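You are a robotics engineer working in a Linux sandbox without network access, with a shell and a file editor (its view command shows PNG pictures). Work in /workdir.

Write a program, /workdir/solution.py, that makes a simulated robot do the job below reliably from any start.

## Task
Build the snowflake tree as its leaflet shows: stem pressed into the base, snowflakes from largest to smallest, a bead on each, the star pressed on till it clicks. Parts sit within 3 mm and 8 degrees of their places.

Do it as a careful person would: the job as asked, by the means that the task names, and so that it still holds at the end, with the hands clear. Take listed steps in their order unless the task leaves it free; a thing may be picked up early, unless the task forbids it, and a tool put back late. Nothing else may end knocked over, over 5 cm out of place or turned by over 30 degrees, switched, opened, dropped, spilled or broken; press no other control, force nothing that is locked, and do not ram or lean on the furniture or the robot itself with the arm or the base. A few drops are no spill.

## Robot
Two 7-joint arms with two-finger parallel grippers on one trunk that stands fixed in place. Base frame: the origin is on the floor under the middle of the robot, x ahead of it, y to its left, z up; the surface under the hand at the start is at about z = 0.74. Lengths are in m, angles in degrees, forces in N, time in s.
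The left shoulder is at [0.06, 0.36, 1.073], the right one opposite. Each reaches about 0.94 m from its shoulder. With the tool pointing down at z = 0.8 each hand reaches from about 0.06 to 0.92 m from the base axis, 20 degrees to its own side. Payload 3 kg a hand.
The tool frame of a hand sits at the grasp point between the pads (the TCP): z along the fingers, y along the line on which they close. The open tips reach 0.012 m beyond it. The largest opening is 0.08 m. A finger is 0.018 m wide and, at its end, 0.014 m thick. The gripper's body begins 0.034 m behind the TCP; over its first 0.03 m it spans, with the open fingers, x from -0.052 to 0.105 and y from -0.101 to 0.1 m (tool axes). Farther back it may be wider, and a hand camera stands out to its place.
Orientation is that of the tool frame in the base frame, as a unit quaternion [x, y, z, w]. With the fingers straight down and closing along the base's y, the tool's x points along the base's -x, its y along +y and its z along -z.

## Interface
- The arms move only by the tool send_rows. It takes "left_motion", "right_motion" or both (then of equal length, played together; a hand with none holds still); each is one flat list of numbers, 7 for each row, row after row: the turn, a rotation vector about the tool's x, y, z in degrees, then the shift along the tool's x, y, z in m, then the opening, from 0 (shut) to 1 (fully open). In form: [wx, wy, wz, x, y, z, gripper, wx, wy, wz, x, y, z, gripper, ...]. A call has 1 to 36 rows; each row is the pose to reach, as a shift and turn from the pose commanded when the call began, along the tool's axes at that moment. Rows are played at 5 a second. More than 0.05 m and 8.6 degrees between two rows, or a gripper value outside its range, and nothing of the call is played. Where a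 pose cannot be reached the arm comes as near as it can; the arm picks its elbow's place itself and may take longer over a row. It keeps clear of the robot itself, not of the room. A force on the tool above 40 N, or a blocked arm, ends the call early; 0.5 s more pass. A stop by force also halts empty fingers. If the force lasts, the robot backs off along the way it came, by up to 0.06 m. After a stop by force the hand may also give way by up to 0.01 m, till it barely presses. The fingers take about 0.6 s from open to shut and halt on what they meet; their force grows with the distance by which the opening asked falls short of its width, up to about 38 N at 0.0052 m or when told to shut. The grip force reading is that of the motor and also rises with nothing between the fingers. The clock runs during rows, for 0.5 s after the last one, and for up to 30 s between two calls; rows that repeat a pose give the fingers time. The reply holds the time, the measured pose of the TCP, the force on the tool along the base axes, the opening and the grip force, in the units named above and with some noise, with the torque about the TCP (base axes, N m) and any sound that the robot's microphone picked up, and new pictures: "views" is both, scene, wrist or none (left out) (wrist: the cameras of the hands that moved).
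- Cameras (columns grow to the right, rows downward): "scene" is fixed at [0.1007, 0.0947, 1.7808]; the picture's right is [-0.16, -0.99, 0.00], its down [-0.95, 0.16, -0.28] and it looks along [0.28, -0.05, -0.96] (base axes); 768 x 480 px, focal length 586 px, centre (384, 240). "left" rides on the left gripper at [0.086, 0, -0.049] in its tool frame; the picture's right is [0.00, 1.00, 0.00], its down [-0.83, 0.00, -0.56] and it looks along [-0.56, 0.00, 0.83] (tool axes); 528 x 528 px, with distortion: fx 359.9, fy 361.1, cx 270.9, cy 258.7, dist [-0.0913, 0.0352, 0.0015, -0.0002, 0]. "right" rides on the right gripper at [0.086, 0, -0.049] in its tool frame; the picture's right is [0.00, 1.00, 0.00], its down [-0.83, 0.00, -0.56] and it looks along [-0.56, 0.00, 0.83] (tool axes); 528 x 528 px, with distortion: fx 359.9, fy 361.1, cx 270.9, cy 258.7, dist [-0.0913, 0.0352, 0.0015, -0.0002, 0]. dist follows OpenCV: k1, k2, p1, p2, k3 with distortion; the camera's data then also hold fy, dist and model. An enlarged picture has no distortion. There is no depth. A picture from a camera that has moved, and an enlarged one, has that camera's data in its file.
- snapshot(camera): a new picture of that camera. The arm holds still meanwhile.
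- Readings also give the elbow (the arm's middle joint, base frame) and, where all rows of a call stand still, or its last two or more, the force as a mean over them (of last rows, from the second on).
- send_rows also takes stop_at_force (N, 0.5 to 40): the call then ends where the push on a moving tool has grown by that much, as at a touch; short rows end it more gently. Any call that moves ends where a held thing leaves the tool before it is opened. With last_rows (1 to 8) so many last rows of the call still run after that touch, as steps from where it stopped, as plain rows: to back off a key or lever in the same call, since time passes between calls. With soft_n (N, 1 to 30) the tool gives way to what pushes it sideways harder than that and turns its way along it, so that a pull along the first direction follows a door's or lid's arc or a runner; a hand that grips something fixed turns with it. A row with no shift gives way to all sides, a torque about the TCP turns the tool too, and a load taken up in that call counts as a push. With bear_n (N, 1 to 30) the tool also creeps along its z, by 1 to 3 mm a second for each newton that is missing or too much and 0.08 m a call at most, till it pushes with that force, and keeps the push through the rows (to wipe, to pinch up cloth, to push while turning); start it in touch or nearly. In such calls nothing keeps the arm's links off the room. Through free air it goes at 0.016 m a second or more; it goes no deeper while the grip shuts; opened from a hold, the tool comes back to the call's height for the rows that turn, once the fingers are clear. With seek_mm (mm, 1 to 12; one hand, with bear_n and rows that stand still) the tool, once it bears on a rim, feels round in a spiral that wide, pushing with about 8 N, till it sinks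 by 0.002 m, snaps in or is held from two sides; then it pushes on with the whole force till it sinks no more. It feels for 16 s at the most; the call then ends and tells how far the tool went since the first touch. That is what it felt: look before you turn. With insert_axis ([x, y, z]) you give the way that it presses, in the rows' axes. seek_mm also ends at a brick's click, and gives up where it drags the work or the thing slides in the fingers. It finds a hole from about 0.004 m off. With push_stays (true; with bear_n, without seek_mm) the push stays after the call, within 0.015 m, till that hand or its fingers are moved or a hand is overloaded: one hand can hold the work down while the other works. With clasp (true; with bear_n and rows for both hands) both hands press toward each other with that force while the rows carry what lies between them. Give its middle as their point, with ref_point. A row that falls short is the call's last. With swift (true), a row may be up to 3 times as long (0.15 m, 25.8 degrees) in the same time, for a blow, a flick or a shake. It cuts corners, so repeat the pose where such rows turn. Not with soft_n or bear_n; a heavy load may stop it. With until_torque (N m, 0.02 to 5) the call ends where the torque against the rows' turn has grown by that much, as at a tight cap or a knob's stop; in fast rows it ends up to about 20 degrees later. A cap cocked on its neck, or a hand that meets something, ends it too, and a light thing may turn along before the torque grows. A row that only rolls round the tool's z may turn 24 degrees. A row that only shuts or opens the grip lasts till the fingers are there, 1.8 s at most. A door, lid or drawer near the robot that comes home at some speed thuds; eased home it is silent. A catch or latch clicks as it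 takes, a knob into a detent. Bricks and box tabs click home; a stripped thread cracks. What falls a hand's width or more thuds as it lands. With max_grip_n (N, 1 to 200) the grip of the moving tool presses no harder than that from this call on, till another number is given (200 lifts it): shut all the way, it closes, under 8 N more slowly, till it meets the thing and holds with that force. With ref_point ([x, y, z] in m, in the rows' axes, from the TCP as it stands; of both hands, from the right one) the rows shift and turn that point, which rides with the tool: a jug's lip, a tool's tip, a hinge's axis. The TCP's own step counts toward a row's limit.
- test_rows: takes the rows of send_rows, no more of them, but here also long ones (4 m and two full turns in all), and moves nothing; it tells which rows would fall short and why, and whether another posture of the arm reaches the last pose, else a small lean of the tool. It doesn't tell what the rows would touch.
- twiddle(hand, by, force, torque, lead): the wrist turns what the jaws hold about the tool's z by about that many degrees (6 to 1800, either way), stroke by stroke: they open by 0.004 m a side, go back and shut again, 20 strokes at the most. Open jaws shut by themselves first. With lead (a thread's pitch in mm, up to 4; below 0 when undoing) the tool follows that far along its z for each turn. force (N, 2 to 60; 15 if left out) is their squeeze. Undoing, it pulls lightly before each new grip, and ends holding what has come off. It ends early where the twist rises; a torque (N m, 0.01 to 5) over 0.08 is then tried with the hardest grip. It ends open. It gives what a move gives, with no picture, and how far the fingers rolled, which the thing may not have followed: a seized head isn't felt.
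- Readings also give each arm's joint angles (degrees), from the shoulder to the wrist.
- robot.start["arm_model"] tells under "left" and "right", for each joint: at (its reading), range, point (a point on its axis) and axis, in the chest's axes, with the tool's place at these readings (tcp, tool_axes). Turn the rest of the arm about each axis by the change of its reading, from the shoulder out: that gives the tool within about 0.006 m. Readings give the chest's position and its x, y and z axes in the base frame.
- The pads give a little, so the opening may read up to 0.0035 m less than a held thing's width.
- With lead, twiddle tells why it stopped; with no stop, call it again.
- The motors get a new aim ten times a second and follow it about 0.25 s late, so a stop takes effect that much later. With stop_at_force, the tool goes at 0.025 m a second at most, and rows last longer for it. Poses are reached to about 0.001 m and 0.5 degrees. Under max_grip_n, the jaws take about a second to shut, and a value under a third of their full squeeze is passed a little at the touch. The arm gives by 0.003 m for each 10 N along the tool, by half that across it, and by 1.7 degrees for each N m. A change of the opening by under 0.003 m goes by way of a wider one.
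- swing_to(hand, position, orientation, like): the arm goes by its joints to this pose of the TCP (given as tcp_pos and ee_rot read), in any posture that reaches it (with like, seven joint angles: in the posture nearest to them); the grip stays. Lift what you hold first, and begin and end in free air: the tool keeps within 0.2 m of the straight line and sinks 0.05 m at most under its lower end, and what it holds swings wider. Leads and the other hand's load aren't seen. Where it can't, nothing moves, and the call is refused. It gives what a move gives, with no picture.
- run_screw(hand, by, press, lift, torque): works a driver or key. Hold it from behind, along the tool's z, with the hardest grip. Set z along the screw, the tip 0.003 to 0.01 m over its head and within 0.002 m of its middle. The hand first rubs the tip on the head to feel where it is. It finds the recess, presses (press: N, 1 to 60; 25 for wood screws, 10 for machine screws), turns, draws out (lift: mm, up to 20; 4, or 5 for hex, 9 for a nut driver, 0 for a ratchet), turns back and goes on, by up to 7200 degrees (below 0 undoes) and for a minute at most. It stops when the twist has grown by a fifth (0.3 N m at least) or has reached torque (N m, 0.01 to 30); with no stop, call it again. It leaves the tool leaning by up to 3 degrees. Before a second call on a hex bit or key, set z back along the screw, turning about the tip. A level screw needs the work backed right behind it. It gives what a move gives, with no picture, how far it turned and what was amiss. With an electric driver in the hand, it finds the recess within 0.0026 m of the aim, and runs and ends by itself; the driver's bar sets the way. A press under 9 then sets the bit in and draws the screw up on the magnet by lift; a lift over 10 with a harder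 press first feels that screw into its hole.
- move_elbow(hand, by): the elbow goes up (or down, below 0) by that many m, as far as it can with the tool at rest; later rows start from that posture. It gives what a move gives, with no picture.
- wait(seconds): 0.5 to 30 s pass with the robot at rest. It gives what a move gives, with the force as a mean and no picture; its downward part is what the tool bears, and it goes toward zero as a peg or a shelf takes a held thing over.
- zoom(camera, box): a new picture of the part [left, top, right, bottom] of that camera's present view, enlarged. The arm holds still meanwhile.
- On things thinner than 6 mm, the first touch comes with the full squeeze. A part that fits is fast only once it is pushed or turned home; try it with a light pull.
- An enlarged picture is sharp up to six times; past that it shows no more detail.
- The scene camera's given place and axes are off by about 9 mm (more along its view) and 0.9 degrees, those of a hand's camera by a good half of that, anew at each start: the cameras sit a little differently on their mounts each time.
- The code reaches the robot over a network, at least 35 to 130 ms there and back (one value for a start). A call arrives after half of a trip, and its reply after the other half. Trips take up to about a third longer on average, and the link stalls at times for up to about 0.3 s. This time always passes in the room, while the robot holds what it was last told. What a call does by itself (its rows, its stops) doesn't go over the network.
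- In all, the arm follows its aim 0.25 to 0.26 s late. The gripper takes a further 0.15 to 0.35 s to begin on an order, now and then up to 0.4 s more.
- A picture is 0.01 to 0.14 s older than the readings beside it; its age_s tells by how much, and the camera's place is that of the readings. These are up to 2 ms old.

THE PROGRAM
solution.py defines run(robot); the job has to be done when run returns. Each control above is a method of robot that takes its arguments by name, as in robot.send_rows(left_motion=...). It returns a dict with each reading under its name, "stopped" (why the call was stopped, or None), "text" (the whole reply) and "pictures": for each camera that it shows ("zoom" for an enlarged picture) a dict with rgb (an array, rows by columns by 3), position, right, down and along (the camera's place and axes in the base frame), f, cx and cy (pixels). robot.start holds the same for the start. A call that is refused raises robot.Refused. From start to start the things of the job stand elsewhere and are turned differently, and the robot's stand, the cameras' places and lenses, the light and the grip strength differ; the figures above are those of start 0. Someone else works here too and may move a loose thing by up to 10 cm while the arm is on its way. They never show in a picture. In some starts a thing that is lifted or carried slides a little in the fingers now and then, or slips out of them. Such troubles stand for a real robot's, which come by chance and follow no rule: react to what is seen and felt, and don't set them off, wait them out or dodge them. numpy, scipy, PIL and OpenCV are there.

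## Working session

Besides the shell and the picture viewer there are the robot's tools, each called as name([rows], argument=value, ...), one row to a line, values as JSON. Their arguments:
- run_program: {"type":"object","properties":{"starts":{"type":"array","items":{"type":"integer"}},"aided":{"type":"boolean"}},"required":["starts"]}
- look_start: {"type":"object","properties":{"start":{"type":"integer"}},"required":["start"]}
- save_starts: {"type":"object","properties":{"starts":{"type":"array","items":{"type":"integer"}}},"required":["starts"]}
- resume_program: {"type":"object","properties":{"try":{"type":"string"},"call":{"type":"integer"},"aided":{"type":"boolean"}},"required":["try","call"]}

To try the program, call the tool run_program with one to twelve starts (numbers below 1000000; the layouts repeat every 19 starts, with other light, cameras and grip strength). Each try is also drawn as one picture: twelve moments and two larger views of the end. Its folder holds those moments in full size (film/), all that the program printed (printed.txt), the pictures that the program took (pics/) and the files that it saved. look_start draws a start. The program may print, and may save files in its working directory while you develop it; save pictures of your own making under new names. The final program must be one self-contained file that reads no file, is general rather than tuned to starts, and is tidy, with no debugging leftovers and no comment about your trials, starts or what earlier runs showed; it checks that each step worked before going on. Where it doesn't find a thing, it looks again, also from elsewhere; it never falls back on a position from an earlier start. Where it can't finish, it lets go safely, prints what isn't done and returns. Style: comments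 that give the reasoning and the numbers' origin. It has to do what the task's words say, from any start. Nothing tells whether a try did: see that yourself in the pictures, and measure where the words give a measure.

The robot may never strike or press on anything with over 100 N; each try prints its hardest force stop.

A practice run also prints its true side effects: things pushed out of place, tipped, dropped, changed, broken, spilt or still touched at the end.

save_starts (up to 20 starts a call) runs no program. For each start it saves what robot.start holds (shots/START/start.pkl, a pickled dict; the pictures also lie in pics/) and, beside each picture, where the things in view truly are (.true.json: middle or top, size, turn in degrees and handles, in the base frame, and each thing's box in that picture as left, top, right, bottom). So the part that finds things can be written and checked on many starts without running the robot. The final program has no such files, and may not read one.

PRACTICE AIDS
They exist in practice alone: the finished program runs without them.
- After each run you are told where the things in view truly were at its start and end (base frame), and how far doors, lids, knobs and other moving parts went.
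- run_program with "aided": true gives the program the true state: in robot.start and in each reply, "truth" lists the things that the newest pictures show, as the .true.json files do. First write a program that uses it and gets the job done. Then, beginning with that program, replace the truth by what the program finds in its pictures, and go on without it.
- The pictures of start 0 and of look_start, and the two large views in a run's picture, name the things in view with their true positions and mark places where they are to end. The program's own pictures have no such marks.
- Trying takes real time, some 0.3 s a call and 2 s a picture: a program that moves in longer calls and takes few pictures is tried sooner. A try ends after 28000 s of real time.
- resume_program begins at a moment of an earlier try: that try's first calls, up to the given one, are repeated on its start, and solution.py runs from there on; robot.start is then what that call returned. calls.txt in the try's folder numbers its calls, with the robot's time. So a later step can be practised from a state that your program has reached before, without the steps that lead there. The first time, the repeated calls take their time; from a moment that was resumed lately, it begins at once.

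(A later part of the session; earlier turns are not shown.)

```bash
cd /workdir; ls runs/041_start398 runs/041_start398/film; cat runs/041_start398/printed.txt; sed -n 560,650p runs/041_start398/calls.txt | cut -c1-220
```

```text
runs/041_start398:
calls.txt
film
film.png
pics
printed.txt
solution.py

runs/041_start398/film:
00_0s.png
01_41s.png
02_72s.png
03_139s.png
04_175s.png
05_255s.png
06_323s.png
07_449s.png
08_558s.png
09_763s.png
10_898s.png
11_1047s.png
bead: it is not where it was seen
star: the right hand did not get to where it was sent (stopped in row 2 (right hand): the force on the tool changed by as much as was asked; the commanded pose now lies on the row's line, as far along as the tool got)
The tree is built.
560 927.8 s send_rows
561 930.9 s send_rows
562 932.5 s wait
563 933.5 s send_rows
564 935.0 s wait
565 936.2 s send_rows
566 937.8 s send_rows
567 937.9 s test_rows
568 942.6 s send_rows
569 944.2 s send_rows
570 944.2 s snapshot
571 944.4 s test_rows
572 945.5 s move_elbow
573 949.0 s send_rows
574 949.0 s snapshot
575 949.1 s test_rows
576 952.8 s send_rows
577 952.9 s snapshot
578 953.0 s test_rows
579 956.6 s send_rows
580 957.6 s send_rows
581 957.7 s snapshot
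582 963.7 s send_rows
583 965.1 s send_rows
584 965.2 s test_rows
585 967.1 s send_rows
586 968.7 s move_elbow
587 973.5 s send_rows
588 975.1 s send_rows
589 976.5 s send_rows
590 976.5 s zoom
591 977.6 s send_rows
592 978.6 s send_rows
593 979.5 s send_rows
594 982.1 s send_rows
595 985.5 s send_rows
596 986.5 s send_rows
597 986.6 s zoom
598 988.0 s send_rows
599 990.0 s send_rows
600 991.2 s move_elbow
601 995.0 s send_rows
602 996.2 s send_rows
603 996.3 s zoom
604 996.4 s zoom
605 997.5 s send_rows
606 997.5 s snapshot
607 997.6 s zoom
608 998.8 s send_rows
609 998.8 s zoom
610 998.9 s zoom
611 1002.9 s send_rows
612 1004.5 s wait
613 1006.0 s send_rows
614 1007.2 s send_rows
615 1009.0 s send_rows
616 1010.5 s send_rows
617 1010.5 s zoom
618 1010.6 s zoom
619 1012.8 s move_elbow
620 1016.5 s send_rows
621 1023.9 s swing_to
622 1023.9 s test_rows
623 1025.7 s move_elbow
624 1030.5 s send_rows
625 1031.5 s send_rows
626 1032.5 s send_rows
627 1032.6 s snapshot
628 1032.7 s test_rows
629 1035.6 s send_rows
630 1036.5 s send_rows
631 1036.8 s snapshot
632 1036.9 s zoom
633 1041.0 s move_elbow
634 1045.8 s send_rows
635 1046.8 s send_rows
```

```bash
cd /workdir; cat dev/p5_arm.py
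```

```text
# ------------------------------------------------------------------ the arms
# The hand's measures are in mm in the tool frame, from the robot's description and from side views.

PAD_MIDDLE = 0.003  # beyond the TCP
FULL_OPENING = 0.08
TOUCH = 3  # N; the force readings scatter by 1 N
UPPER_ARM, FOREARM, WRIST_OFFSET, WRIST_HEIGHT = 0.327, 0.393, 0.088, 0.207  # from start["arm_model"]
HAND_BOXES = [
    box((-21, 21), (-103, 103), (-75, -34)),  # palm
    box((-32, 32), (-105, 105), (-108, -75)),  # back of the hand
    box((-53, -21), (-18, 18), (-86, -44)),  # box on the side away from the camera
    apply(pose(turn_about("y", -34), [0.086, 0, -0.049]), box((-12, 12), (-13, 13), (-26, -2))),  # camera
    apply(pose(turn_about("y", -21), [0.026, 0, -0.089]), box((0, 62), (-5, 5), (-10, 0))),  # its rod
]


class Mishap(Exception):
    """A step did not work; it can be done over after a new look."""


class GiveUp(Exception):
    """The job cannot go on."""


class Load:
    """A part in the fingers, with its placing in the tool frame, its width, and where the hand took it."""

    def __init__(self, part, placing, gap, taken_at):
        self.name, self.shape, self.placing, self.gap, self.taken_at = part.name, part.shape, placing, gap, taken_at

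    @property
    def held_point(self):
        """The point of the part's axis that is nearest to the middle of the pads, in the tool frame."""
        return apply(self.placing, apply(np.linalg.inv(self.placing), UP * PAD_MIDDLE) * UP)


def finger_pieces(gap):
    """Pad, slanting link and root of both fingers, as convex pieces with eight corners."""
    link = np.array([(x, y, z) for x in (-10, 10) for pair in (((16, -24), (7, -5)), ((26, -24), (14, -5)))
                     for y, z in pair]) / 1000
    one = [box((-9, 9), (0, 14), (-5.5, 12)), link, box((-10.5, 10.5), (11, 26), (-34, -22))]
    return [(piece + [0, gap / 2, 0]) * [1, side, 1] for piece in one for side in (1, -1)]


def skin(corners, spacing):
    """Points on the faces of a piece with eight corners."""
    cube = corners.reshape(2, 2, 2, 3)
    counts = [int(np.linalg.norm(np.diff(cube, axis=axis), axis=-1).max() / spacing) + 2 for axis in range(3)]
    shares = np.array(list(itertools.product(*(np.linspace(0, 1, count) for count in counts))))
    shares = shares[np.any((shares == 0) | (shares == 1), axis=1)]
    return np.einsum("ni,nj,nk,ijkc->nc", *(np.column_stack([1 - share, share]) for share in shares.T), cube)


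def tube(low, high, radius):
    """Points on a tube along z, close enough together that the stem cannot pass between them."""
    return np.vstack([ring(radius, height, int(radius * 750)) for height in np.arange(low, high, 0.008)])


@functools.lru_cache(maxsize=None)
def finger_skin(gap_mm):
    return np.vstack([skin(piece, 0.003) for piece in finger_pieces(gap_mm / 1000)])


def wrist_frame(hand, forearm, hinge):
    """The wrist's frame for these directions: y along its hinge, toward the arm's left, and z up the forearm."""
    tool = hand[:3, 2]
    place = hand[:3, 3] - WRIST_HEIGHT * tool - WRIST_OFFSET * unit(cross(tool, hinge))
    return pose(np.column_stack([cross(forearm, hinge), hinge, -forearm]), place)


def heading_of(hand):
    """Where the hand's camera would point if the hand were stood upright."""
    return bearing(turn_between(hand[:3, 2], -UP) @ hand[:3, 0])


class Arm:
    """One arm: its readings, its camera, a rough model of its posture, and its moves."""

    def __init__(self, robot, side, readings, sounds):
        self.robot, self.side, self.readings, self.sounds = robot, side, readings, sounds
        self.sign = 1 if side == "left" else -1
        self.lens = Lens()
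        self.opening = self.gap
        self.load = None
        self.leant = False
        self.mount = np.linalg.inv(self.hand) @ View(robot.start["pictures"][side], self.lens).given
        model = self.model = robot.start["arm_model"][side]
        self.chest = pose(np.array(readings["chest axes"]).T, readings["chest position"])
        self.shoulder = apply(self.chest, model["point"][1])
        # The hand's turn against the wrist's offset with the last joint in the middle of its range.
        offset = np.subtract(model["point"][6], model["point"][5]) @ np.array(model["tool_axes"]).T
        sense = np.sign(np.dot(model["axis"][6], model["tool_axes"][2]))
        self.middle_roll = -bearing(offset) + sense * (np.mean(model["range"][6]) - model["at"][6])
        # The wrist has a handle that points along that offset in the same middle position.
        handle = apply(pose(turn_about("z", -self.middle_roll)), box((30, 92), (-24, 24), (-150, -108)))
        self.body = np.vstack([skin(piece, 0.006) for piece in HAND_BOXES + [handle]]
                              + [tube(-0.25, -0.108, 0.046)])
        # The forearm ends in a drum round the hinge that stands out 13 cm toward the other arm. With the fingers
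        # at the table, that hangs lower than the stem's tip.
        drum = np.vstack([tube(-0.06, 0.14, radius) for radius in (0.058, 0.03)]) @ turn_about("x", -90).T
        bridge = skin(box((-45, 45), (30, 132), (0, 200)), 0.007)
        self.forearm = np.vstack([drum, bridge, tube(0.0, 0.26, 0.058)]) * [1, -self.sign, 1]

    @property
    def hand(self):
        return pose(Rotation.from_quat(self.readings[self.side + "_ee_rot"]).as_matrix(),
                    self.readings[self.side + "_tcp_pos"])

    @property
    def gap(self):
        return self.readings[self.side + "_finger_gap"]

    def eye_at(self, hand):
        return apply(hand, self.mount[:3, 3])

    def posture(self, hand):
        """The arm with its elbow up: the wrist's frame, the stretch, the roll from mid range and the wrist's bend."""
        tool = hand[:3, 2]
        above = hand[:3, 3] - WRIST_HEIGHT * tool
        offset = unit((above - self.shoulder) * [1, 1, 0])
        level = cross(UP, offset)
        for _ in range(3):
            wrist = above - WRIST_OFFSET * offset
            stretch = np.linalg.norm(wrist - self.shoulder)
            cosine = (stretch ** 2 + FOREARM ** 2 - UPPER_ARM ** 2) / (2 * stretch * FOREARM)
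            # The forearm's axis dips 12 degrees under the line from elbow to wrist.
            slope = np.arcsin((wrist - self.shoulder)[2] / stretch) - np.arccos(np.clip(cosine, -1, 1)) - np.radians(12)
            forearm = unit((wrist - self.shoulder) * [1, 1, 0]) * np.cos(slope) + UP * np.sin(slope)
            # The wrist's hinge lies across forearm and tool; where these are nearly in line it stays level.
            hinge = cross(forearm, tool)
            hinge = unit(hinge * np.sign(unit(hinge) @ level + 0.3) + 0.1 * level)
            offset = unit(cross(tool, hinge))
        roll = wrapped(-bearing(offset @ hand[:3, :3]) - self.middle_roll)
        bend = np.degrees(np.arctan2(forearm @ offset, forearm @ tool))
        return wrist_frame(hand, forearm, hinge), stretch, roll, bend

    def strain(self, hand):
        """0 for an easy pose, some units near a limit of the arm, infinite beyond it.

        The arm is straight at 0.72, rolls 164 degrees each way and bends back by 33 at the wrist.
        """
        _, stretch, roll, bend = self.posture(hand)
        if not (0.2 < stretch < 0.713 and abs(roll) < 152 and bend > -22):
            return np.inf
        return 4 * (ramp(stretch, 0.66, 0.713) + ramp(abs(roll), 110, 152) + ramp(bend, 20, -22))

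    def rise_needed(self, hand, heights, gap, load=(), swings=(-6, 6), exempt=0.0):
        """How far the hand has to go up (or may go down) for it, the forearm and these tool points to clear the map.

        swings: how far round the tool's axis the wrist may be from where it is with the elbow right up.
        exempt: how much of the fingers' ends is left out.
        """
        wrist = np.linalg.inv(hand) @ self.posture(hand)[0]
        forearms = [apply(hand @ pose(turn_about("z", swing)) @ wrist, self.forearm) for swing in swings]
        fingers = finger_skin(round(gap * 1000)) - UP * exempt
        points = np.vstack([apply(hand, np.vstack([self.body, fingers, *load])), *forearms])
        return float(np.max(heights[cell_of(points)] - points[:, 2]))

    def forearm_clears(self, hand, heights):
        """Whether the forearm, turned as the joints now read, clears the map once the hand is lowered to that pose."""
        turn, axes = self.chest[:3, :3], np.array(self.model["axis"])
        changes = np.subtract(self.readings[self.side + "_joint angles"], self.model["at"])
        for axis, change in zip(axes[:5], changes):
            turn = turn @ turn_by(axis * np.radians(change))
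        points = apply(wrist_frame(hand, -self.sign * turn @ axes[4], turn @ axes[5]), self.forearm)
        return np.all(widened(heights, 0.004)[cell_of(points)] < points[:, 2])

    def glide(self, start, end, step, angle=6):
        """Poses after `start` up to `end`, so far apart at most, turning the way that the last joint allows."""
        headings = np.array([heading_of(start), heading_of(end)])
        sweep = bearing(end[:3, 3] - self.shoulder) - bearing(start[:3, 3] - self.shoulder)
        # The modelled roll jumps where the wrist is nearly straight, so a small move just turns the short way.
        small = abs(sweep) + difference(start, end)[1] < 25
        expected = 0.0 if small else sweep - (self.posture(end)[2] - self.posture(start)[2])
        swing = expected + wrapped(headings[1] - headings[0] - expected)
        first, last = (turn_about("z", -heading) @ hand[:3, :3] for heading, hand in zip(headings, (start, end)))
        tilt = Rotation.from_matrix(last @ first.T).as_rotvec()
        shift = end[:3, 3] - start[:3, 3]
        count = int(max(np.linalg.norm(shift) / step, (abs(swing) + np.degrees(np.linalg.norm(tilt))) / angle)) + 1
        return [pose(turn_about("z", headings[0] + swing * share) @ turn_by(tilt * share) @ first,
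                     start[:3, 3] + shift * share) for share in np.arange(1, count + 1) / count]

    def rows(self, poses):
        """Rows from the measured pose. The robot adds them to its commanded pose, which works off the arm's sag."""
        steps = np.linalg.inv(self.hand) @ np.array(poses)
        turns = Rotation.from_matrix(steps[:, :3, :3]).as_rotvec(degrees=True)
        for before, turn in zip(turns, turns[1:]):
            if np.linalg.norm(turn - before) > 180:  # past half a turn the vector has to grow on, not flip round
                turn -= 360 * unit(turn)
        rows = np.column_stack([turns, steps[:, :3, 3], np.full(len(steps), min(self.opening / FULL_OPENING, 1.0))])
        return {self.side + "_motion": rows.ravel().tolist()}

    def reaches(self, *poses):
        """The robot's own verdict on going through these poses."""
        path = [self.hand]
        for end in poses:
            path += self.glide(path[-1], end, 1.0, 60)
        return "fall short" not in self.robot.test_rows(**self.rows(path[1:]))["text"]

    def send(self, poses, **options):
        """Play the poses. Returns why the arm stopped short, or None; raises Mishap if the load is lost."""
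        for first in range(0, len(poses), 20):  # 20 rows stay under half a turn from where their call began
            shift, turn = difference(self.hand, poses[first])
            if shift > 0.049 or turn > 8.5:
                return "it fell behind"
            reply = self.robot.send_rows(**self.rows(poses[first:first + 20]), **options)
            self.readings.update(reply)
            self.sounds += re.findall("snap|click|pop", " ".join(re.findall("heard:.*", reply["text"])))
            self.leant = "leant on" in reply["text"]
            if self.load and (reply["stopped"] or self.gap < self.load.gap - 0.002):
                self.readings.update(self.robot.wait(seconds=1))  # empty fingers take a second to shut
                self.load.gap = self.gap
                if self.gap < 0.002:
                    self.load = None
                    raise Mishap("it slipped out of the fingers")
            if reply["stopped"]:
                return reply["stopped"]
        return None

    def line(self, end, step=0.02, **options):
        """A straight move in rows of this length. The last row is repeated for the arm to come to rest."""
        return self.send(self.glide(self.hand, end, step) + [end], **options)

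    def feel_to(self, end, step):
        """A straight move that ends at a touch; one that is not felt again at a second go was only noise."""
        return self.line(end, step, stop_at_force=TOUCH) and self.line(end, step, stop_at_force=TOUCH)

    def settle(self, end, near=0.001):
        """Go there and work off what the joints' friction leaves, which is up to 2 mm."""
        for _ in range(3):
            if np.any(np.array(difference(self.hand, end)) > (near, 0.7)):
                self.line(end)

    def raise_elbow(self, unless_within):
        """The elbow creeps sideways from move to move, and the posture model holds only while it is up."""
        sideways = unit(cross(UP, self.posture(self.hand)[0][:3, 3] - self.shoulder))
        if abs(sideways @ (self.readings[self.side + "_elbow"] - self.shoulder)) > unless_within:
            self.readings.update(self.robot.move_elbow(hand=self.side, by=0.3))

    @property
    def wound_up(self):
        """Under an upright upper arm the first and third joints wind up against each other."""
        return abs(self.readings[self.side + "_joint angles"][0]) > 70

    @property
    def flipped(self):
        """A wrist that was bent back may come out of that turned over, and rows then run it into its stops."""
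        return abs(self.readings[self.side + "_joint angles"][4]) > 110

    def unwind(self, end, heights):
        """Swing to that pose in the posture of the start, if there is the free air that this takes."""
        below = max(heights[within(point, 0.2)].max() for point in np.linspace(self.hand[:3, 3], end[:3, 3], 5))
        if min(self.hand[2, 3], end[2, 3]) > below + 0.07:  # it may stray by 20 cm and sink by 5
            with contextlib.suppress(self.robot.Refused):
                self.readings.update(self.robot.swing_to(
                    hand=self.side, position=end[:3, 3].tolist(), like=self.robot.start[self.side + "_joint angles"],
                    orientation=Rotation.from_matrix(end[:3, :3]).as_quat().tolist()))

    def travel(self, end, heights, then_down=0.0):
        """Go to a pose as low as 25 mm of room under and around arm and load allow, and feel down at the end.

        then_down: how much lower the hand is to go afterwards.
        """
        self.raise_elbow(0.05)
        path = [self.hand] + self.glide(self.hand, end, 0.015, 3.5)
        room = widened(heights, 0.025)
        load = [apply(self.load.placing, self.load.shape.corners)] if self.load else []
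        # On the way, the creeping elbow swings the wrist round by up to 45 degrees.
        levels = [hand[2, 3] + max(0.0, self.rise_needed(hand, room, self.gap, load, (-45, 0, 45)) + 0.025)
                  for hand in path]
        # One hill without dips, begun a step early and ended a step late.
        levels = np.minimum(np.maximum.accumulate(levels), np.maximum.accumulate(levels[::-1])[::-1])
        levels = ndimage.maximum_filter1d(levels, 3)
        over = [shifted(hand, UP * (level - hand[2, 3])) for hand, level in zip(path, levels)]
        across = [hand for before, after in zip(over, over[1:]) for hand in self.glide(before, after, 0.02)]
        # The arm cuts corners unless their pose is repeated.
        stopped = self.send(self.glide(path[0], over[0], 0.03) + [over[0]] + across[1::2] + [over[-1]] * 2)
        lowest = shifted(end, -UP * then_down)
        if not stopped and not self.forearm_clears(lowest, heights):
            self.raise_elbow(0.0)
            stopped = None if self.forearm_clears(lowest, heights) else "its forearm has no room"
        if not stopped and over[-1][2, 3] > end[2, 3]:
            stopped = self.feel_to(end, 0.005)
        if stopped or difference(self.hand, end)[0] > 0.012:
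            raise Mishap(f"the {self.side} hand did not get to where it was sent ({stopped})")

    def set_fingers(self, opening, force=None):
        self.opening, self.load = opening, None
        self.send([self.hand] * 2, **({"max_grip_n": force} if force else {}))

    def look(self, points=None):
        """A picture of the whole view, or enlarged as far as still shows these points."""
        picture = self.robot.start["pictures"][self.side]
        size = len(picture["rgb"])
        half = size / 2
        if points is not None:
            local = apply(np.linalg.inv(self.hand @ self.mount @ self.lens.seat), points)
            pixels = local[:, :2] / np.maximum(local[:, 2:], 0.005) * picture["f"] + [picture["cx"], picture["cy"]]
            low, high = np.clip([pixels.min(axis=0), pixels.max(axis=0)], 0, size)
            half = max((high - low).max() / 2 + 20, size / 8)
        if half < 0.4 * size:
            middle = np.clip((low + high) / 2, half, size - half)
            reply = self.robot.zoom(camera=self.side, box=np.round([*(middle - half), *(middle + half)]).tolist())
        else:
            reply = self.robot.snapshot(camera=self.side)
        self.readings.update(reply)
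        view = View(reply["pictures"]["zoom" if half < 0.4 * size else self.side], self.lens)
        self.hide_in(view)
        return view

    def hide_in(self, view, pieces=()):
        """Mark the fingers, and these pieces of the hand, as hiding what lies behind them in the view."""
        margin = round(self.lens.doubt * view.pixels_per_metre(self.hand[:3, 3])) + 2
        hide(finger_pieces(self.gap) + list(pieces), self.hand, [view], margin)
```

View /workdir/runs/041_start398/film.png

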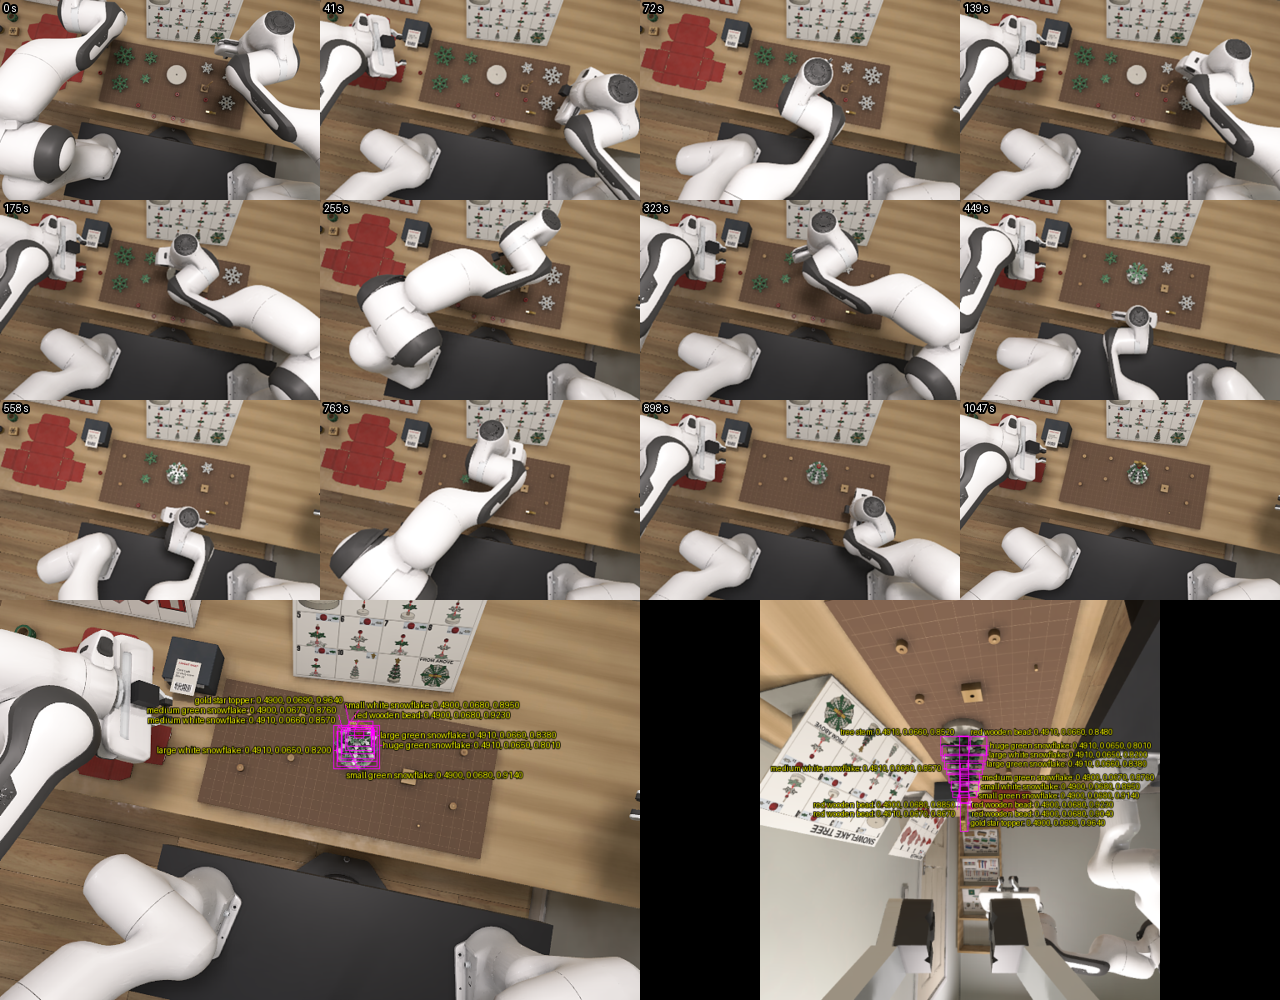

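```bash
cd /workdir; sed -n 525,562p runs/041_start398/calls.txt | cut -c1-220; tail -25 runs/041_start398/calls.txt; ls runs/041_start398/pics | sort -n | tail -50; cat dev/debug.py
```

```text
525 876.0 s send_rows
526 876.0 s zoom
527 877.2 s send_rows
528 878.1 s send_rows
529 879.1 s send_rows
530 879.2 s zoom
531 881.7 s send_rows
532 881.7 s zoom
533 883.6 s send_rows
534 885.0 s send_rows
535 886.6 s send_rows
536 886.6 s zoom
537 890.8 s send_rows
538 890.8 s test_rows
539 892.2 s send_rows
540 893.6 s move_elbow
541 897.7 s send_rows
542 898.9 s send_rows
543 899.0 s zoom
544 900.0 s send_rows
545 901.0 s send_rows
546 902.0 s send_rows
547 904.6 s send_rows
548 908.2 s send_rows
549 909.2 s send_rows
550 909.2 s zoom
551 910.7 s send_rows
552 912.7 s send_rows
553 916.4 s send_rows
554 917.4 s send_rows
555 919.0 s wait
556 920.0 s send_rows
557 921.5 s wait
558 922.9 s move_elbow
559 926.4 s send_rows
560 927.8 s send_rows
561 930.9 s send_rows
562 932.5 s wait
611 1002.9 s send_rows
612 1004.5 s wait
613 1006.0 s send_rows
614 1007.2 s send_rows
615 1009.0 s send_rows
616 1010.5 s send_rows
617 1010.5 s zoom
618 1010.6 s zoom
619 1012.8 s move_elbow
620 1016.5 s send_rows
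621 1023.9 s swing_to
622 1023.9 s test_rows
623 1025.7 s move_elbow
624 1030.5 s send_rows
625 1031.5 s send_rows
626 1032.5 s send_rows
627 1032.6 s snapshot
628 1032.7 s test_rows
629 1035.6 s send_rows
630 1036.5 s send_rows
631 1036.8 s snapshot
632 1036.9 s zoom
633 1041.0 s move_elbow
634 1045.8 s send_rows
635 1046.8 s send_rows
564_zoom.json
564_zoom.png
568_zoom.json
568_zoom.png
574_zoom.json
574_zoom.png
578_zoom.json
578_zoom.png
580_zoom.json
580_zoom.png
584_zoom.json
584_zoom.png
592_zoom.json
592_zoom.png
599_zoom.json
599_zoom.png
619_right.json
619_right.png
624_right.json
624_right.png
627_right.json
627_right.png
631_right.json
631_right.png
640_zoom.json
640_zoom.png
647_zoom.json
647_zoom.png
654_zoom.json
654_zoom.png
655_zoom.json
655_zoom.png
657_left.json
657_left.png
658_zoom.json
658_zoom.png
660_zoom.json
660_zoom.png
661_zoom.json
661_zoom.png
668_zoom.json
668_zoom.png
669_zoom.json
669_zoom.png
678_left.json
678_left.png
682_left.json
682_left.png
683_zoom.json
683_zoom.png


# ======================= DEBUG HARNESS (not in the final file)
import time as _time, traceback as _tb, pickle as _pk
np.set_printoptions(precision=4, suppress=True, linewidth=170)
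_log = open('log.txt', 'w'); _S = {'n': 0, 'calls': 0, 'truth': [], 't': 0, 'pics': 0, 'quiet': False}
def _say(*a): print('[%d %.0fs]' % (_S['calls'], _S['t']), *a, file=_log, flush=True)
_vinit = View.__init__
def _keep(self, picture, lens):
    _vinit(self, picture, lens); rgb = np.ascontiguousarray(picture['rgb'])
    if 'dist' in picture: rgb = cv2.undistort(rgb, np.array([[self.focal[0],0,self.centre[0]],[0,self.focal[1],self.centre[1]],[0,0,1]]), np.asarray(picture['dist'],float))
    self.rgb = rgb; self.call = _S['calls']
View.__init__ = _keep
def _draw(view, items, text):
    im = view.rgb[..., ::-1].copy(); im[view.hidden > 0] = im[view.hidden > 0]*.7+np.array([70,0,0])
    for shape, place in items:
        for P, _, _ in contours(shape, place, view):
            for p in view.project(apply(place, P)) if len(P) else []:
                if abs(p).max() < 3000: cv2.circle(im, (int(p[0]*16), int(p[1]*16)), 14, (255,255,0), -1, cv2.LINE_AA, 4)
    cv2.putText(im, text, (3, 520), 0, .6, (0,255,255), 2); return im
def _truth(shape, place):
    c = place[:3,3] + place[:3,2]*{'stem': .0775, 'star': -.005}.get(shape.kind, 0)
    T = [t for t in _S['truth'] if shape.kind in t['name'] and (shape.kind != 'flake' or abs(max(t['size'])-2*shape.radius) < .004)]
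    if not T: return ''
    t = min(T, key=lambda t: np.linalg.norm(t['centre']-c))
    return 'ERR %s yaw %.1f truetilt %s' % (((c-t['centre'])*1e3).round(1), wrapped(bearing(place[:3,0])-t['yaw'], shape.step or 1e-9), t['tilt'])
_fit = fit
def fit(group, guess, views, doubt, turns=(), pivot=None, reach=0.005, heights=None):
    place, q = _fit(group, guess, views, doubt, turns, pivot, reach, heights)
    if not _S['quiet']:
        import sys; f = sys._getframe(1); who = f.f_code.co_name
        if who == 'refit': who = f.f_back.f_code.co_name
        _S['n'] += 1
        _say('  fit%03d' % _S['n'], who, group[0][0].kind, 'q %.2f' % q, 'd', ((place[:3,3]-guess[:3,3])*1e3).round(1), '%.1f deg' % difference(place, guess)[1], 'tilt %.1f' % angle_between(place[:3,2], UP), _truth(group[0][0], place))
        if views and (_S['truth'] or q < .6):
            _pk.dump(dict(who=who, kind=group[0][0].kind, radius=group[0][0].radius, guess=guess, place=place, doubt=doubt, pivot=pivot, reach=reach, truth=_S['truth'],
                views=[dict(jpg=cv2.imencode('.png', v.rgb)[1], frame=v.frame, focal=v.focal, centre=v.centre, cast=v.lens.cast, hidden=np.packbits(v.hidden)) for v in views]), open('d%03d.pkl' % _S['n'], 'wb'))
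        for i, v in enumerate(views[:2]):
            cv2.imwrite('f%03d%s.jpg' % (_S['n'], 'b'*i), _draw(v, [(s, place@seat) for s, seat in group], '%s c%d q%.2f' % (who, v.call, q)), [1, 85])
    return place, q
_find_all = find_all
def find_all(shape, views, world, area, wanted, support=0.0):
    _S['quiet'] = True; r = _find_all(shape, views, world, area, wanted, support); _S['quiet'] = False
    for p in r: _say('  found', shape.kind, p[:3,3], 'tilt %.0f' % angle_between(p[:3,2], UP), _truth(shape, p))
    if len(r) < wanted: _say('  MISSING', shape.kind, wanted-len(r), support)
    return r
_calibrate = calibrate
def calibrate(views, lens):
    r = _calibrate(views, lens); _say('calib', len(views), np.array(r), views[0].lens.seat[:3,3]*1e3, views[0].lens.cast); return r
def _wrap(name, show=lambda a, r: ''):
    f = getattr(Builder, name)
    def g(self, *a, **k):
        if name not in ('choose', 'bring', 'check_seat'): _say(name, [n for n,_,_ in self.steps_left[:1]])
        t = _time.process_time()
        try: r = f(self, *a, **k)
        except Mishap as e: _say('MISHAP in', name, e); raise
        s = show(a, r)
        if s: _say(' ', name, s, 'cpu %.1f' % (_time.process_time()-t))
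        return r
    setattr(Builder, name, g)
def _hs(h): return '%s head %.0f tilt %.0f' % (h[:3,3].round(3), heading_of(h), angle_between(h[:3,2], -UP))
_wrap('choose', lambda a, r: 'NONE' if r is None else '%s %s %s cost %.1f fall %.3f' % (r.part.name, r.arm.side, _hs(r.hand), r.cost, r.fall))
_wrap('bring', lambda a, r: '%s fall %.3f' % (_hs(r[0]), r[1]))
for _n in ('pick', 'thread', 'press_home', 'set_aside', 'look_round', 'put_down', 'straighten', 'turn_flake', 'find_tree_again', 'move_tree', 'sweep'): _wrap(_n)
_wrap('check_seat', lambda a, r: '%s %s' % (r[0] is not None, r[1]))
_wrap('push_out')
_it = Builder.inspect_tree
def _itree(self, views):
    r = _it(self, views); _say('  tree', r, self.world.tree[:2,3], 'sway', (self.world.sway[:2]*1e3).round(1)); return r
Builder.inspect_tree = _itree
_travel = Arm.travel
def _tr(self, end, heights, then_down=0.0):
    try: _travel(self, end, heights, then_down)
    finally: _say('  travel', self.side, _hs(end), 'J', np.round(self.readings[self.side+'_joint angles']).astype(int), 'model roll %.0f bend %.0f' % self.posture(self.hand)[2:])
Arm.travel = _tr
_survey = Builder.survey
def _sv(self):
    _survey(self); H = self.world.heights()
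    cv2.imwrite('heights.png', cv2.applyColorMap((np.sqrt(np.clip((H-.735)/.3,0,1))*255).astype(np.uint8), cv2.COLORMAP_TURBO)[::-1,::-1][:550])
Builder.survey = _sv
class _Spy:
    def __init__(s, robot): s.robot, s.start, s.Refused = robot, robot.start, robot.Refused; _S['truth'] = robot.start.get('truth', [])
    def __getattr__(s, name):
        def call(**k):
            r = getattr(s.robot, name)(**k); _S['calls'] += 1; _S['t'] = r.get('time', _S['t'])
            if r.get('pictures') and 'truth' in r: _S['truth'] = r['truth'] + [t for t in _S['truth'] if 'bead' in t['name'] and all(apart(t['centre'], u['centre']) > .002 for u in r['truth']) or t['name'] not in [u['name'] for u in r['truth']]]
            extra = [l for l in r['text'].split('\n') if l.strip() and not l.startswith(('left_', 'right_', 'chest', 'time', 'truth', 'every row', 'stops so far', 'left joints allow', 'right joints allow'))]
            if name in ('move_elbow', 'swing_to'): _say('   ', name)
            if name == 'send_rows' and (r['stopped'] or extra) or name == 'test_rows' and extra:
                side = 'left' if 'left_motion' in k else 'right'
                _say('   ', name, side, {a: b for a, b in k.items() if 'motion' not in a}, r.get(side+'_tcp_pos'), r.get(side+'_wrist_force'), r.get(side+'_finger_gap'), r['stopped'], ' | '.join(extra)[:170])
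            return r
        return call
_run = run
def run(robot):
    try: _run(_Spy(robot))
    except Exception: _say(_tb.format_exc()); print(_tb.format_exc()[-400:])
    _say('end cpu %.0f' % _time.process_time())
_if = Builder.inspect_finished
def _ifin(self):
    _if(self); _say('  FINISHED turns', np.round([askew(*e) for e in self.world.built if e[0].step], 1), 'sway', (self.world.sway[:2]*1e3).round(1))
Builder.inspect_finished = _ifin
_ch = Builder.choose
def _choose(self, parts, target):
    r = _ch(self, parts, target)
    if r is None:
        w = self.world; ix = lambda s: (FLAKES + [BEAD, BASE, STEM, STAR]).index(s)
        _pk.dump(dict(mat=w.mat, ground=w.ground, fixtures=w.fixtures, tree=w.tree, sway=w.sway, loose=[(p.name, ix(p.shape), p.place) for p in w.loose],
                      built=[(ix(s), seat) for s, seat in w.built], parts=[(p.name, ix(p.shape), p.place) for p in parts], seat=target.seat), open('none%d.pkl' % _S['calls'], 'wb'))
    return r
Builder.choose = _choose
```

```bash
cd /workdir; cat dev/p1_pictures.py | sed -n 60,194p; sed -n 1,243p dev/p3_shapes.py
```

```text
def apart(first, second):
    """Distance of two points as seen from above."""
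    return float(np.hypot(first[0] - second[0], first[1] - second[1]))


def difference(first, second):
    """Distance and angle between two poses."""
    cosine = (np.trace(first[:3, :3].T @ second[:3, :3]) - 1) / 2
    return np.linalg.norm(first[:3, 3] - second[:3, 3]), np.degrees(np.arccos(np.clip(cosine, -1, 1)))


def hand_turn(heading, lean=0.0):
    """Fingers down and the camera toward `heading`; `lean` swings the fingers toward the camera's side."""
    return turn_about("z", heading) @ turn_about("y", -lean) @ turn_about("x", 180)


def sample(image, pixels, how=cv2.INTER_LINEAR):
    """The image's values at an array of (column, row) places."""
    flat = np.asarray(pixels, np.float32).reshape(-1, 2)
    grid = np.resize(flat, (len(flat) // 1024 + 1, 1024, 2))  # remap takes no side longer than 32767
    values = cv2.remap(image, grid, None, how, borderMode=cv2.BORDER_REPLICATE)
    return values.reshape(-1, *image.shape[2:])[:len(flat)].reshape(np.shape(pixels)[:-1] + image.shape[2:])


def ramp(values, zero, one):
    return np.clip((values - zero) / (one - zero), 0, 1).astype(np.float32)


def disc(radius):
    return cv2.getStructuringElement(cv2.MORPH_ELLIPSE, (2 * radius + 1, 2 * radius + 1))


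def largest_patch(mask):
    labels, count = ndimage.label(mask)
    return labels == 1 + np.argmax(np.bincount(labels.ravel())[1:]) if count else mask


class Lens:
    """What is learnt about one camera during the run: its true seat on its mount, and its colour cast."""

    def __init__(self):
        self.seat = np.eye(4)
        self.doubt = 0.007  # how far off a thing near the camera may seem
        self.cast = np.zeros(2)


class View:
    """A picture without distortion, in colour ratios that shade and exposure leave alone.

    warm = ln(R/G) and yellow = ln(G/B) are 0 on white. The mat reads MAT_COLOUR, the table about
    (0.14, 0.24) and the stem (0.22, 0.38), or 0.28 in yellow where it lies in full light. Beads are over 0.5
    in warm, green is under -0.15, and gold is over 0.5 in yellow.
    """

    def __init__(self, picture, lens):
        self.lens = lens
        axes = Rotation.from_matrix(np.column_stack([picture["right"], picture["down"], picture["along"]]))
        self.given = pose(axes.as_matrix(), picture["position"])
        self.focal = np.array([picture["f"], picture.get("fy", picture["f"])], float)
        self.centre = np.array([picture["cx"], picture["cy"]], float) - 0.5
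        rgb = np.asarray(picture["rgb"], np.float32)
        if "dist" in picture:
            matrix = np.array([[self.focal[0], 0, self.centre[0]], [0, self.focal[1], self.centre[1]], [0, 0, 1]])
            rgb = cv2.undistort(rgb, matrix, np.asarray(picture["dist"], float))
        self.size = np.array(rgb.shape[1::-1])
        self.light = np.log(rgb.mean(axis=2) + 4)
        self.logs = np.log(cv2.GaussianBlur(rgb, (0, 0), 0.7) + 4)  # the 4 keeps the grain of dark pixels down
        self.hidden = np.zeros(self.light.shape, np.uint8)  # where a hand is in the way
        self.scores = {}

    @property
    def ratios(self):
        return self.logs[..., :2] - self.logs[..., 1:]

    @property
    def frame(self):
        return self.given @ self.lens.seat

    @property
    def eye(self):
        return self.frame[:3, 3]

    def project(self, points):
        frame = self.frame
        local = (points - frame[:3, 3]) @ frame[:3, :3]
        return local[..., :2] / np.maximum(local[..., 2:], 0.005) * self.focal + self.centre

    def rays(self, pixels):
        flat = (np.asarray(pixels, float) - self.centre) / self.focal
        return np.concatenate([flat, np.ones(flat.shape[:-1] + (1,))], axis=-1) @ self.frame[:3, :3].T

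    def at_height(self, pixels, height):
        """Where the rays through these pixels meet the level plane at that height."""
        rays = self.rays(pixels)
        return self.eye + rays * ((height - self.eye[2]) / np.minimum(rays[..., 2:], -1e-3))

    def pixels_per_metre(self, point):
        return self.focal[0] / max((np.asarray(point) - self.eye) @ self.frame[:3, 2], 0.005)

    def shows(self, pixels, border=2):
        """Which of these pixels lie in the picture and not behind a hand."""
        inside = np.all((pixels >= border) & (pixels <= self.size - 1 - border), axis=-1)
        return inside & (sample(self.hidden, pixels, cv2.INTER_NEAREST) == 0)

    def learn_cast(self):
        """Take the camera's colour cast from the mat: the commonest colour that is near enough to the mat's."""
        off = cv2.GaussianBlur(self.ratios, (0, 0), 2)[self.hidden == 0] - MAT_COLOUR
        off = off[(abs(off).max(axis=1) < 0.15) & (self.light[self.hidden == 0] < np.median(self.light))]
        counts, warm, yellow = np.histogram2d(*off.T, bins=60, range=[(-0.15, 0.15)] * 2)
        row, column = np.unravel_index(np.argmax(ndimage.gaussian_filter(counts, 1)), counts.shape)
        self.lens.cast = np.array([warm[row:row + 2].mean(), yellow[column:column + 2].mean()])
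        self.scores.clear()

    def score(self, colour):
        """How well each pixel matches that colour, from 0 to 1; 0.5 lies about midway to what surrounds it."""
        if colour not in self.scores:
            ratios = cv2.GaussianBlur(self.ratios, (0, 0), 1.5) if colour in ("mat", "table") else self.ratios
            warm, yellow = np.moveaxis(ratios - self.lens.cast, -1, 0)
            self.scores[colour] = COLOURS[colour](warm, yellow)
        return self.scores[colour]


COLOURS = {
    "mat": lambda warm, yellow: ramp(np.hypot(warm - MAT_COLOUR[0], yellow - MAT_COLOUR[1]), 0.09, 0.02),
    "table": lambda warm, yellow: ramp(np.hypot(warm - 0.14, yellow - 0.25), 0.10, 0.04),
    "white": lambda warm, yellow: ramp(np.hypot(warm, yellow), 0.20, 0.04),
    "tinted": lambda warm, yellow: ramp(np.hypot(warm, yellow), 0.04, 0.30),
    "green": lambda warm, yellow: ramp(warm, 0.10, -0.14),
    "red": lambda warm, yellow: ramp(warm - yellow, 0.10, 0.45),
    "wood": lambda warm, yellow: ramp(yellow, 0.19, 0.33) * ramp(warm, 0.02, 0.12),
    "gold": lambda warm, yellow: ramp(yellow - abs(warm), 0.10, 0.32),
}


# ------------------------------------------------------------------ the parts' shapes, and fitting them to pictures
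# Sizes were measured in enlarged pictures of the kit. A part's z axis is the one that ends along the stem.

def ring(radius, height, sides=24):
    angles = np.arange(sides) * 2 * np.pi / sides
    return np.column_stack([radius * np.cos(angles), radius * np.sin(angles), np.full(sides, height)])


def lathed(*profile):
    """Corners of the convex round body with these (radius, height) pairs, given in mm."""
    return np.vstack([ring(radius / 1000, height / 1000) for radius, height in profile])


def plate(corners, thickness):
    return np.array([[x, y, z] for x, y in corners for z in (-thickness / 2, thickness / 2)])


def box(*spans):
    """Corners of the box with these spans along x, y and z, given in mm."""
    return np.array(list(itertools.product(*spans))) / 1000


class Shape:
    """A part as a union of convex pieces.

    step: it looks the same after a turn of so many degrees about z (0: round); flips: also upside down.
    hole: the radius and height of a dark opening in its top.
    """

    def __init__(self, kind, colour, pieces, step=0, flips=False, hole=None):
        self.kind, self.colour, self.pieces, self.step, self.flips, self.hole = kind, colour, pieces, step, flips, hole
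        self.corners = np.vstack(pieces)
        self.radius = np.linalg.norm(self.corners[:, :2], axis=1).max()
        self.bottom, self.top = self.corners[:, 2].min(), self.corners[:, 2].max()

    def upright(self, place):
        """The same placing, with z turned upward if the shape cannot tell."""
        return place @ pose(turn_about("x", 180)) if self.flips and place[2, 2] < 0 else place

    def like(self, before, place):
        """The same placing, but turned about z as it was before if the shape is round."""
        return place if self.step else pose(turn_between(before[:3, 2], place[:3, 2]) @ before[:3, :3], place[:3, 3])


def flake_shape(colour, radius):
    """Six arms, each a bar with a diamond at its end and two branches, on a hub. One tip lies along x."""
    bar = max(0.085, 0.003 / radius)
    arm = [[(0, bar), (0.8, bar), (0.8, -bar), (0, -bar)],
           [(1, 0), (0.82, 0.145), (0.66, 0), (0.82, -0.145)],
           [(0.37, 0), (0.495, 0.24), (0.655, 0.295), (0.64, 0.14), (0.56, 0)],
           [(0.37, 0), (0.495, -0.24), (0.655, -0.295), (0.64, -0.14), (0.56, 0)]]
    pieces = [plate(np.array(corners) * radius, 0.004) @ turn_about("z", angle).T
              for corners in arm for angle in range(0, 360, 60)]
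    return Shape("flake", colour, pieces + [lathed((12.2, -2), (12.2, 2))], step=60, flips=True)


def star_shape():
    """Five points in the x-z plane, on a socket that opens downward. The origin is the star's middle."""
    kite = np.array([(0, 0), (-0.0073, 0.010), (0, 0.026), (0.0073, 0.010)])
    upward = plate(kite, 0.0105) @ turn_about("x", 90).T
    return Shape("star", "gold", [upward @ turn_about("y", angle).T for angle in range(0, 360, 72)]
                 + [lathed((6.5, -36), (6.5, -10))], step=180)


def bare_stem(lowest):
    """The stem from that height up."""
    return Shape("stem", "wood", [lathed((3.5, 1000 * lowest), (3.5, 165), (1.3, 170))])


FLAKES = [flake_shape(("green", "white")[level % 2], 0.057 - 0.005 * level) for level in range(7)]
# A bead is a ball of 21 mm, cut flat to 15 mm.
BEAD = Shape("bead", "red", [lathed(*((np.sqrt(10.5 ** 2 - z ** 2), z) for z in np.linspace(-7.5, 7.5, 7)))],
             flips=True, hole=(0.00475, 0.0075))
BASE = Shape("base", "white", [lathed((50, -22), (50, -3), (47, 0))], hole=(0.004, 0.0))
# The stem's origin is the shoulder under its collar; the pin below it goes into the base.
STEM = Shape("stem", "wood", bare_stem(-0.015).pieces + [lathed((12, 0), (11, 24))])
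# The collar is as brown as the mat, but stands out while it is held over the white base.
STEM_OVER_BASE = [(bare_stem(0.024), np.eye(4)), (Shape("stem", "tinted", STEM.pieces[1:]), np.eye(4))]
STAR = star_shape()
MAT = Shape("mat", "mat", [plate(itertools.product(*np.outer(MAT_SIZE, (-0.5, 0.5))), MAT_THICKNESS)
                           - UP * MAT_THICKNESS / 2])
# Shares of an outline that lie on edges. A part in plain view gives 0.6 to 0.95; one that is half hidden or
# lies over its own colour gives about half of that; a place without it next to nothing.
FAINT_FIT, GOOD_FIT, PLAIN_FIT = 0.2, 0.45, 0.8


def cover(mask, pieces, place, view):
    """Fill in the mask where convex pieces show in the view. Returns each one's outline, as corners and as pixels."""
    hulls = []
    for piece in pieces:
        pixels = np.clip(view.project(apply(place, piece)), -1e5, 1e5)
        order = cv2.convexHull(pixels.astype(np.float32), returnPoints=False).ravel()
        cv2.fillConvexPoly(mask, np.round(pixels[order] * 16).astype(np.int32), 1, shift=4)
        hulls.append((piece[order], pixels[order]))
    return hulls


def hide(pieces, place, views, margin=3):
    """Mark what lies behind these pieces, or within so many pixels of them, as hidden in the views."""
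    for view in views:
        mask = np.zeros_like(view.hidden)
        cover(mask, pieces, place, view)
        view.hidden |= cv2.dilate(mask, disc(margin))


def outline(shape, place, view):
    """Points (in the part's frame) along the shape's outline in the view, with outward normals in the picture."""
    mask = np.zeros_like(view.hidden)
    hulls = cover(mask, shape.pieces, place, view)
    starts = np.vstack([corners for corners, _ in hulls])
    spans, runs = (np.vstack([np.roll(hull[i], -1, axis=0) - hull[i] for hull in hulls]) for i in (0, 1))
    lengths = np.minimum(np.linalg.norm(runs, axis=1), 2000)
    stations = np.linspace(0, lengths.sum(), int(np.clip(lengths.sum() / 2, 40, 900)), endpoint=False)
    edge = np.minimum(np.searchsorted(np.cumsum(lengths), stations, "right"), len(lengths) - 1)
    points = starts[edge] + spans[edge] * (1 - (np.cumsum(lengths)[edge] - stations) / (lengths[edge] + 1e-9))[:, None]
    normals = unit(runs[edge])[:, ::-1] * [1, -1]
    outside = sample(mask, view.project(apply(place, points)) + 2 * normals, cv2.INTER_NEAREST) == 0
    return points[outside], normals[outside]


def rim(radius, height, place, view):
    """The same for a circle round the part's axis."""
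    points = ring(radius, height, int(np.clip(3 * radius * view.pixels_per_metre(place[:3, 3]), 28, 300)))
    pixels = view.project(apply(place, points))
    normals = unit(np.roll(pixels, -1, axis=0) - np.roll(pixels, 1, axis=0))[:, ::-1] * [1, -1]
    return points, normals * np.sign(np.sum(normals * (pixels - pixels.mean(axis=0))))


def contours(shape, place, view):
    """The lines that the shape should show: their points and normals, and the image that has an edge there."""
    points, normals = outline(shape, place, view)
    facing = unit(view.eye - place[:3, 3]) @ place[:3, 2]
    if shape.hole is None:
        return [(points, normals, view.score(shape.colour))]
    radius, height = shape.hole[0], shape.hole[1] * np.sign(facing)
    if shape is BEAD and view.pixels_per_metre(place[:3, 3]) > 4000 and abs(facing) > 0.2:
        # From near by, a bead's glossy end mirrors things of any colour; but both its rims are plain to see.
        ball = abs(points[:, 2] - height) > 0.001
        return [(points[ball], normals[ball], view.score(shape.colour)),
                (*rim(radius, height, place, view), view.logs), (*rim(0.00735, height, place, view), view.logs)]
    # A hole is darker than its rim. Seen edge-on it is no guide, and counts as not found.
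    return [(points, normals, view.score(shape.colour)),
            (*rim(radius, height, place, view), -view.light * (abs(facing) > 0.2))]


def nearest_edges(image, pixels, normals, reach, width):
    """How far along each normal the image falls off, within `reach` pixels and over `width`, and whether it does.

    In an image of several channels, any change counts as a fall.
    """
    step = max(reach / 12, 0.4)
    span = max(2, round(width / step))
    stations = (np.arange(25 + span) - 12 - span / 2) * step
    profiles = sample(image, pixels[:, None] + normals[:, None] * stations[:, None])
    falls, steps = profiles[:, :-span] - profiles[:, span:], -np.diff(profiles, axis=1)
    if image.ndim == 3:
        falls, steps = np.tanh(2 * np.linalg.norm(falls, axis=-1)), np.linalg.norm(steps, axis=-1)
    best = np.argmax(falls * (1 - 0.5 * np.linspace(-1, 1, 25) ** 2), axis=1)
    window = best[:, None] + np.arange(span)
    steps = np.maximum(np.take_along_axis(steps, window, axis=1), 1e-6)
    return (steps * (stations[window] + step / 2)).sum(axis=1) / steps.sum(axis=1), falls[range(len(best)), best] > 0.3


def fit_once(group, guess, views, doubt, pivot, reach, heights):
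    """Move a rigid group of shapes, each with its seat in the group, till their outlines lie on the pictures' edges.

    doubt: how far it may be from the guess, in degrees about and in mm along the axes of `pivot`.
    heights: a map of the things that may hide some of it, or None.
    Returns the placing and the share of the outline in view that lies on an edge; none counts if the
    outline does not hold the shape's colour.
    """
    relative = np.linalg.inv(pivot) @ guess
    doubt = np.concatenate([np.radians(doubt[:3]), np.array(doubt[3:]) / 1000, [0.7]])
    values = np.zeros(7)  # the last is how many pixels blur and colour thresholds swell an outline

    def placed(trial):
        return pivot @ pose(turn_by(trial[:3]), trial[3:6]) @ relative

    def misses(trial):
        place = placed(trial)
        return np.concatenate([np.sum((view.project(apply(place, points)) - edges) * normals, axis=1) + swell * trial[6]
                               for view, points, normals, edges, swell in matches])

    for window in np.geomspace(reach, 0.001, 7 + (group[0][0] is BEAD)):
        matches, weights, hits, inside, whole = [], [], [], [], 0
        for view, (shape, seat) in itertools.product(views, group):
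            place = placed(values) @ seat
            scale = view.pixels_per_metre(apply(place, shape.corners.mean(axis=0)))
            for (points, normals, image), swell in zip(contours(shape, place, view), (1, 0, 0)):
                pixels = view.project(apply(place, points))
                shown = view.shows(pixels) & (heights is None or in_sight(apply(place, points), view.eye, heights))
                whole += len(shown)
                # A bead's two rims, 2.6 mm apart, would be mixed up till its outline has placed it.
                if shown.sum() < 8 or (image.ndim == 3 and window > 0.002):
                    continue
                points, pixels, normals = points[shown], pixels[shown], normals[shown]
                # An edge is about three pixels wide, or 0.4 mm where a shadow softens it.
                offsets, found = nearest_edges(image, pixels, normals, window * scale, max(3, 0.0004 * scale))
                matches.append((view, apply(seat, points), normals, pixels + normals * offsets[:, None], swell))
                strays = offsets - swell * values[6]
                # Errors along an outline go together, so a whole outline counts as 25 measurements.
                weight = 25 / len(shown) / max(1.0, 0.0003 * scale) ** 2
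                weights.append(found * weight / (1 + (strays / max(1.2, 0.6 * window * scale)) ** 2) ** 2)
                hits.append(found & (abs(strays) < max(1.2, (0.0004 if shape is BEAD else 0.0007) * scale)))
                if swell:
                    inside.append(sample(image, pixels - normals * max(1.5, 0.0015 * scale)))
        if not inside or sum(map(len, hits)) < 0.05 * whole:
            return guess, 0.0
        values = improve(misses, values, np.concatenate(weights), np.zeros(7), doubt)
    return placed(values), float(np.concatenate(hits).mean() * ramp(np.concatenate(inside).mean(), 0.2, 0.4))


def alone(shape):
    return [(shape, np.eye(4))]


def fit(group, guess, views, doubt, turns=(), pivot=None, reach=0.005, heights=None):
    """The best fit from the guess and from these turns of it (degrees about the pivot's axes, likeliest first).

    The pivot is by default the base's axes at the group's origin.
    """
    pivot = pose(place=guess[:3, 3]) if pivot is None else pivot
    best = guess, 0.0
    for turn in [(0, 0, 0), *turns]:
        start = pivot @ pose(turn_by(np.radians(turn))) @ np.linalg.inv(pivot) @ guess
        place, quality = fit_once(group, start, views, doubt, pivot, reach, heights)
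        if quality > best[1] + 0.04:
            best = place, quality
        if best[1] > PLAIN_FIT:
            break
    return best


def tilts(*angles):
    """Turns by these angles about six level axes."""
    return [towards(way) * angle for angle in angles for way in range(0, 360, 60)]


def spins(*angles):
    """Turns by these angles about the upright, either way."""
    return [UP * angle * way for angle in angles for way in (1, -1)]
```

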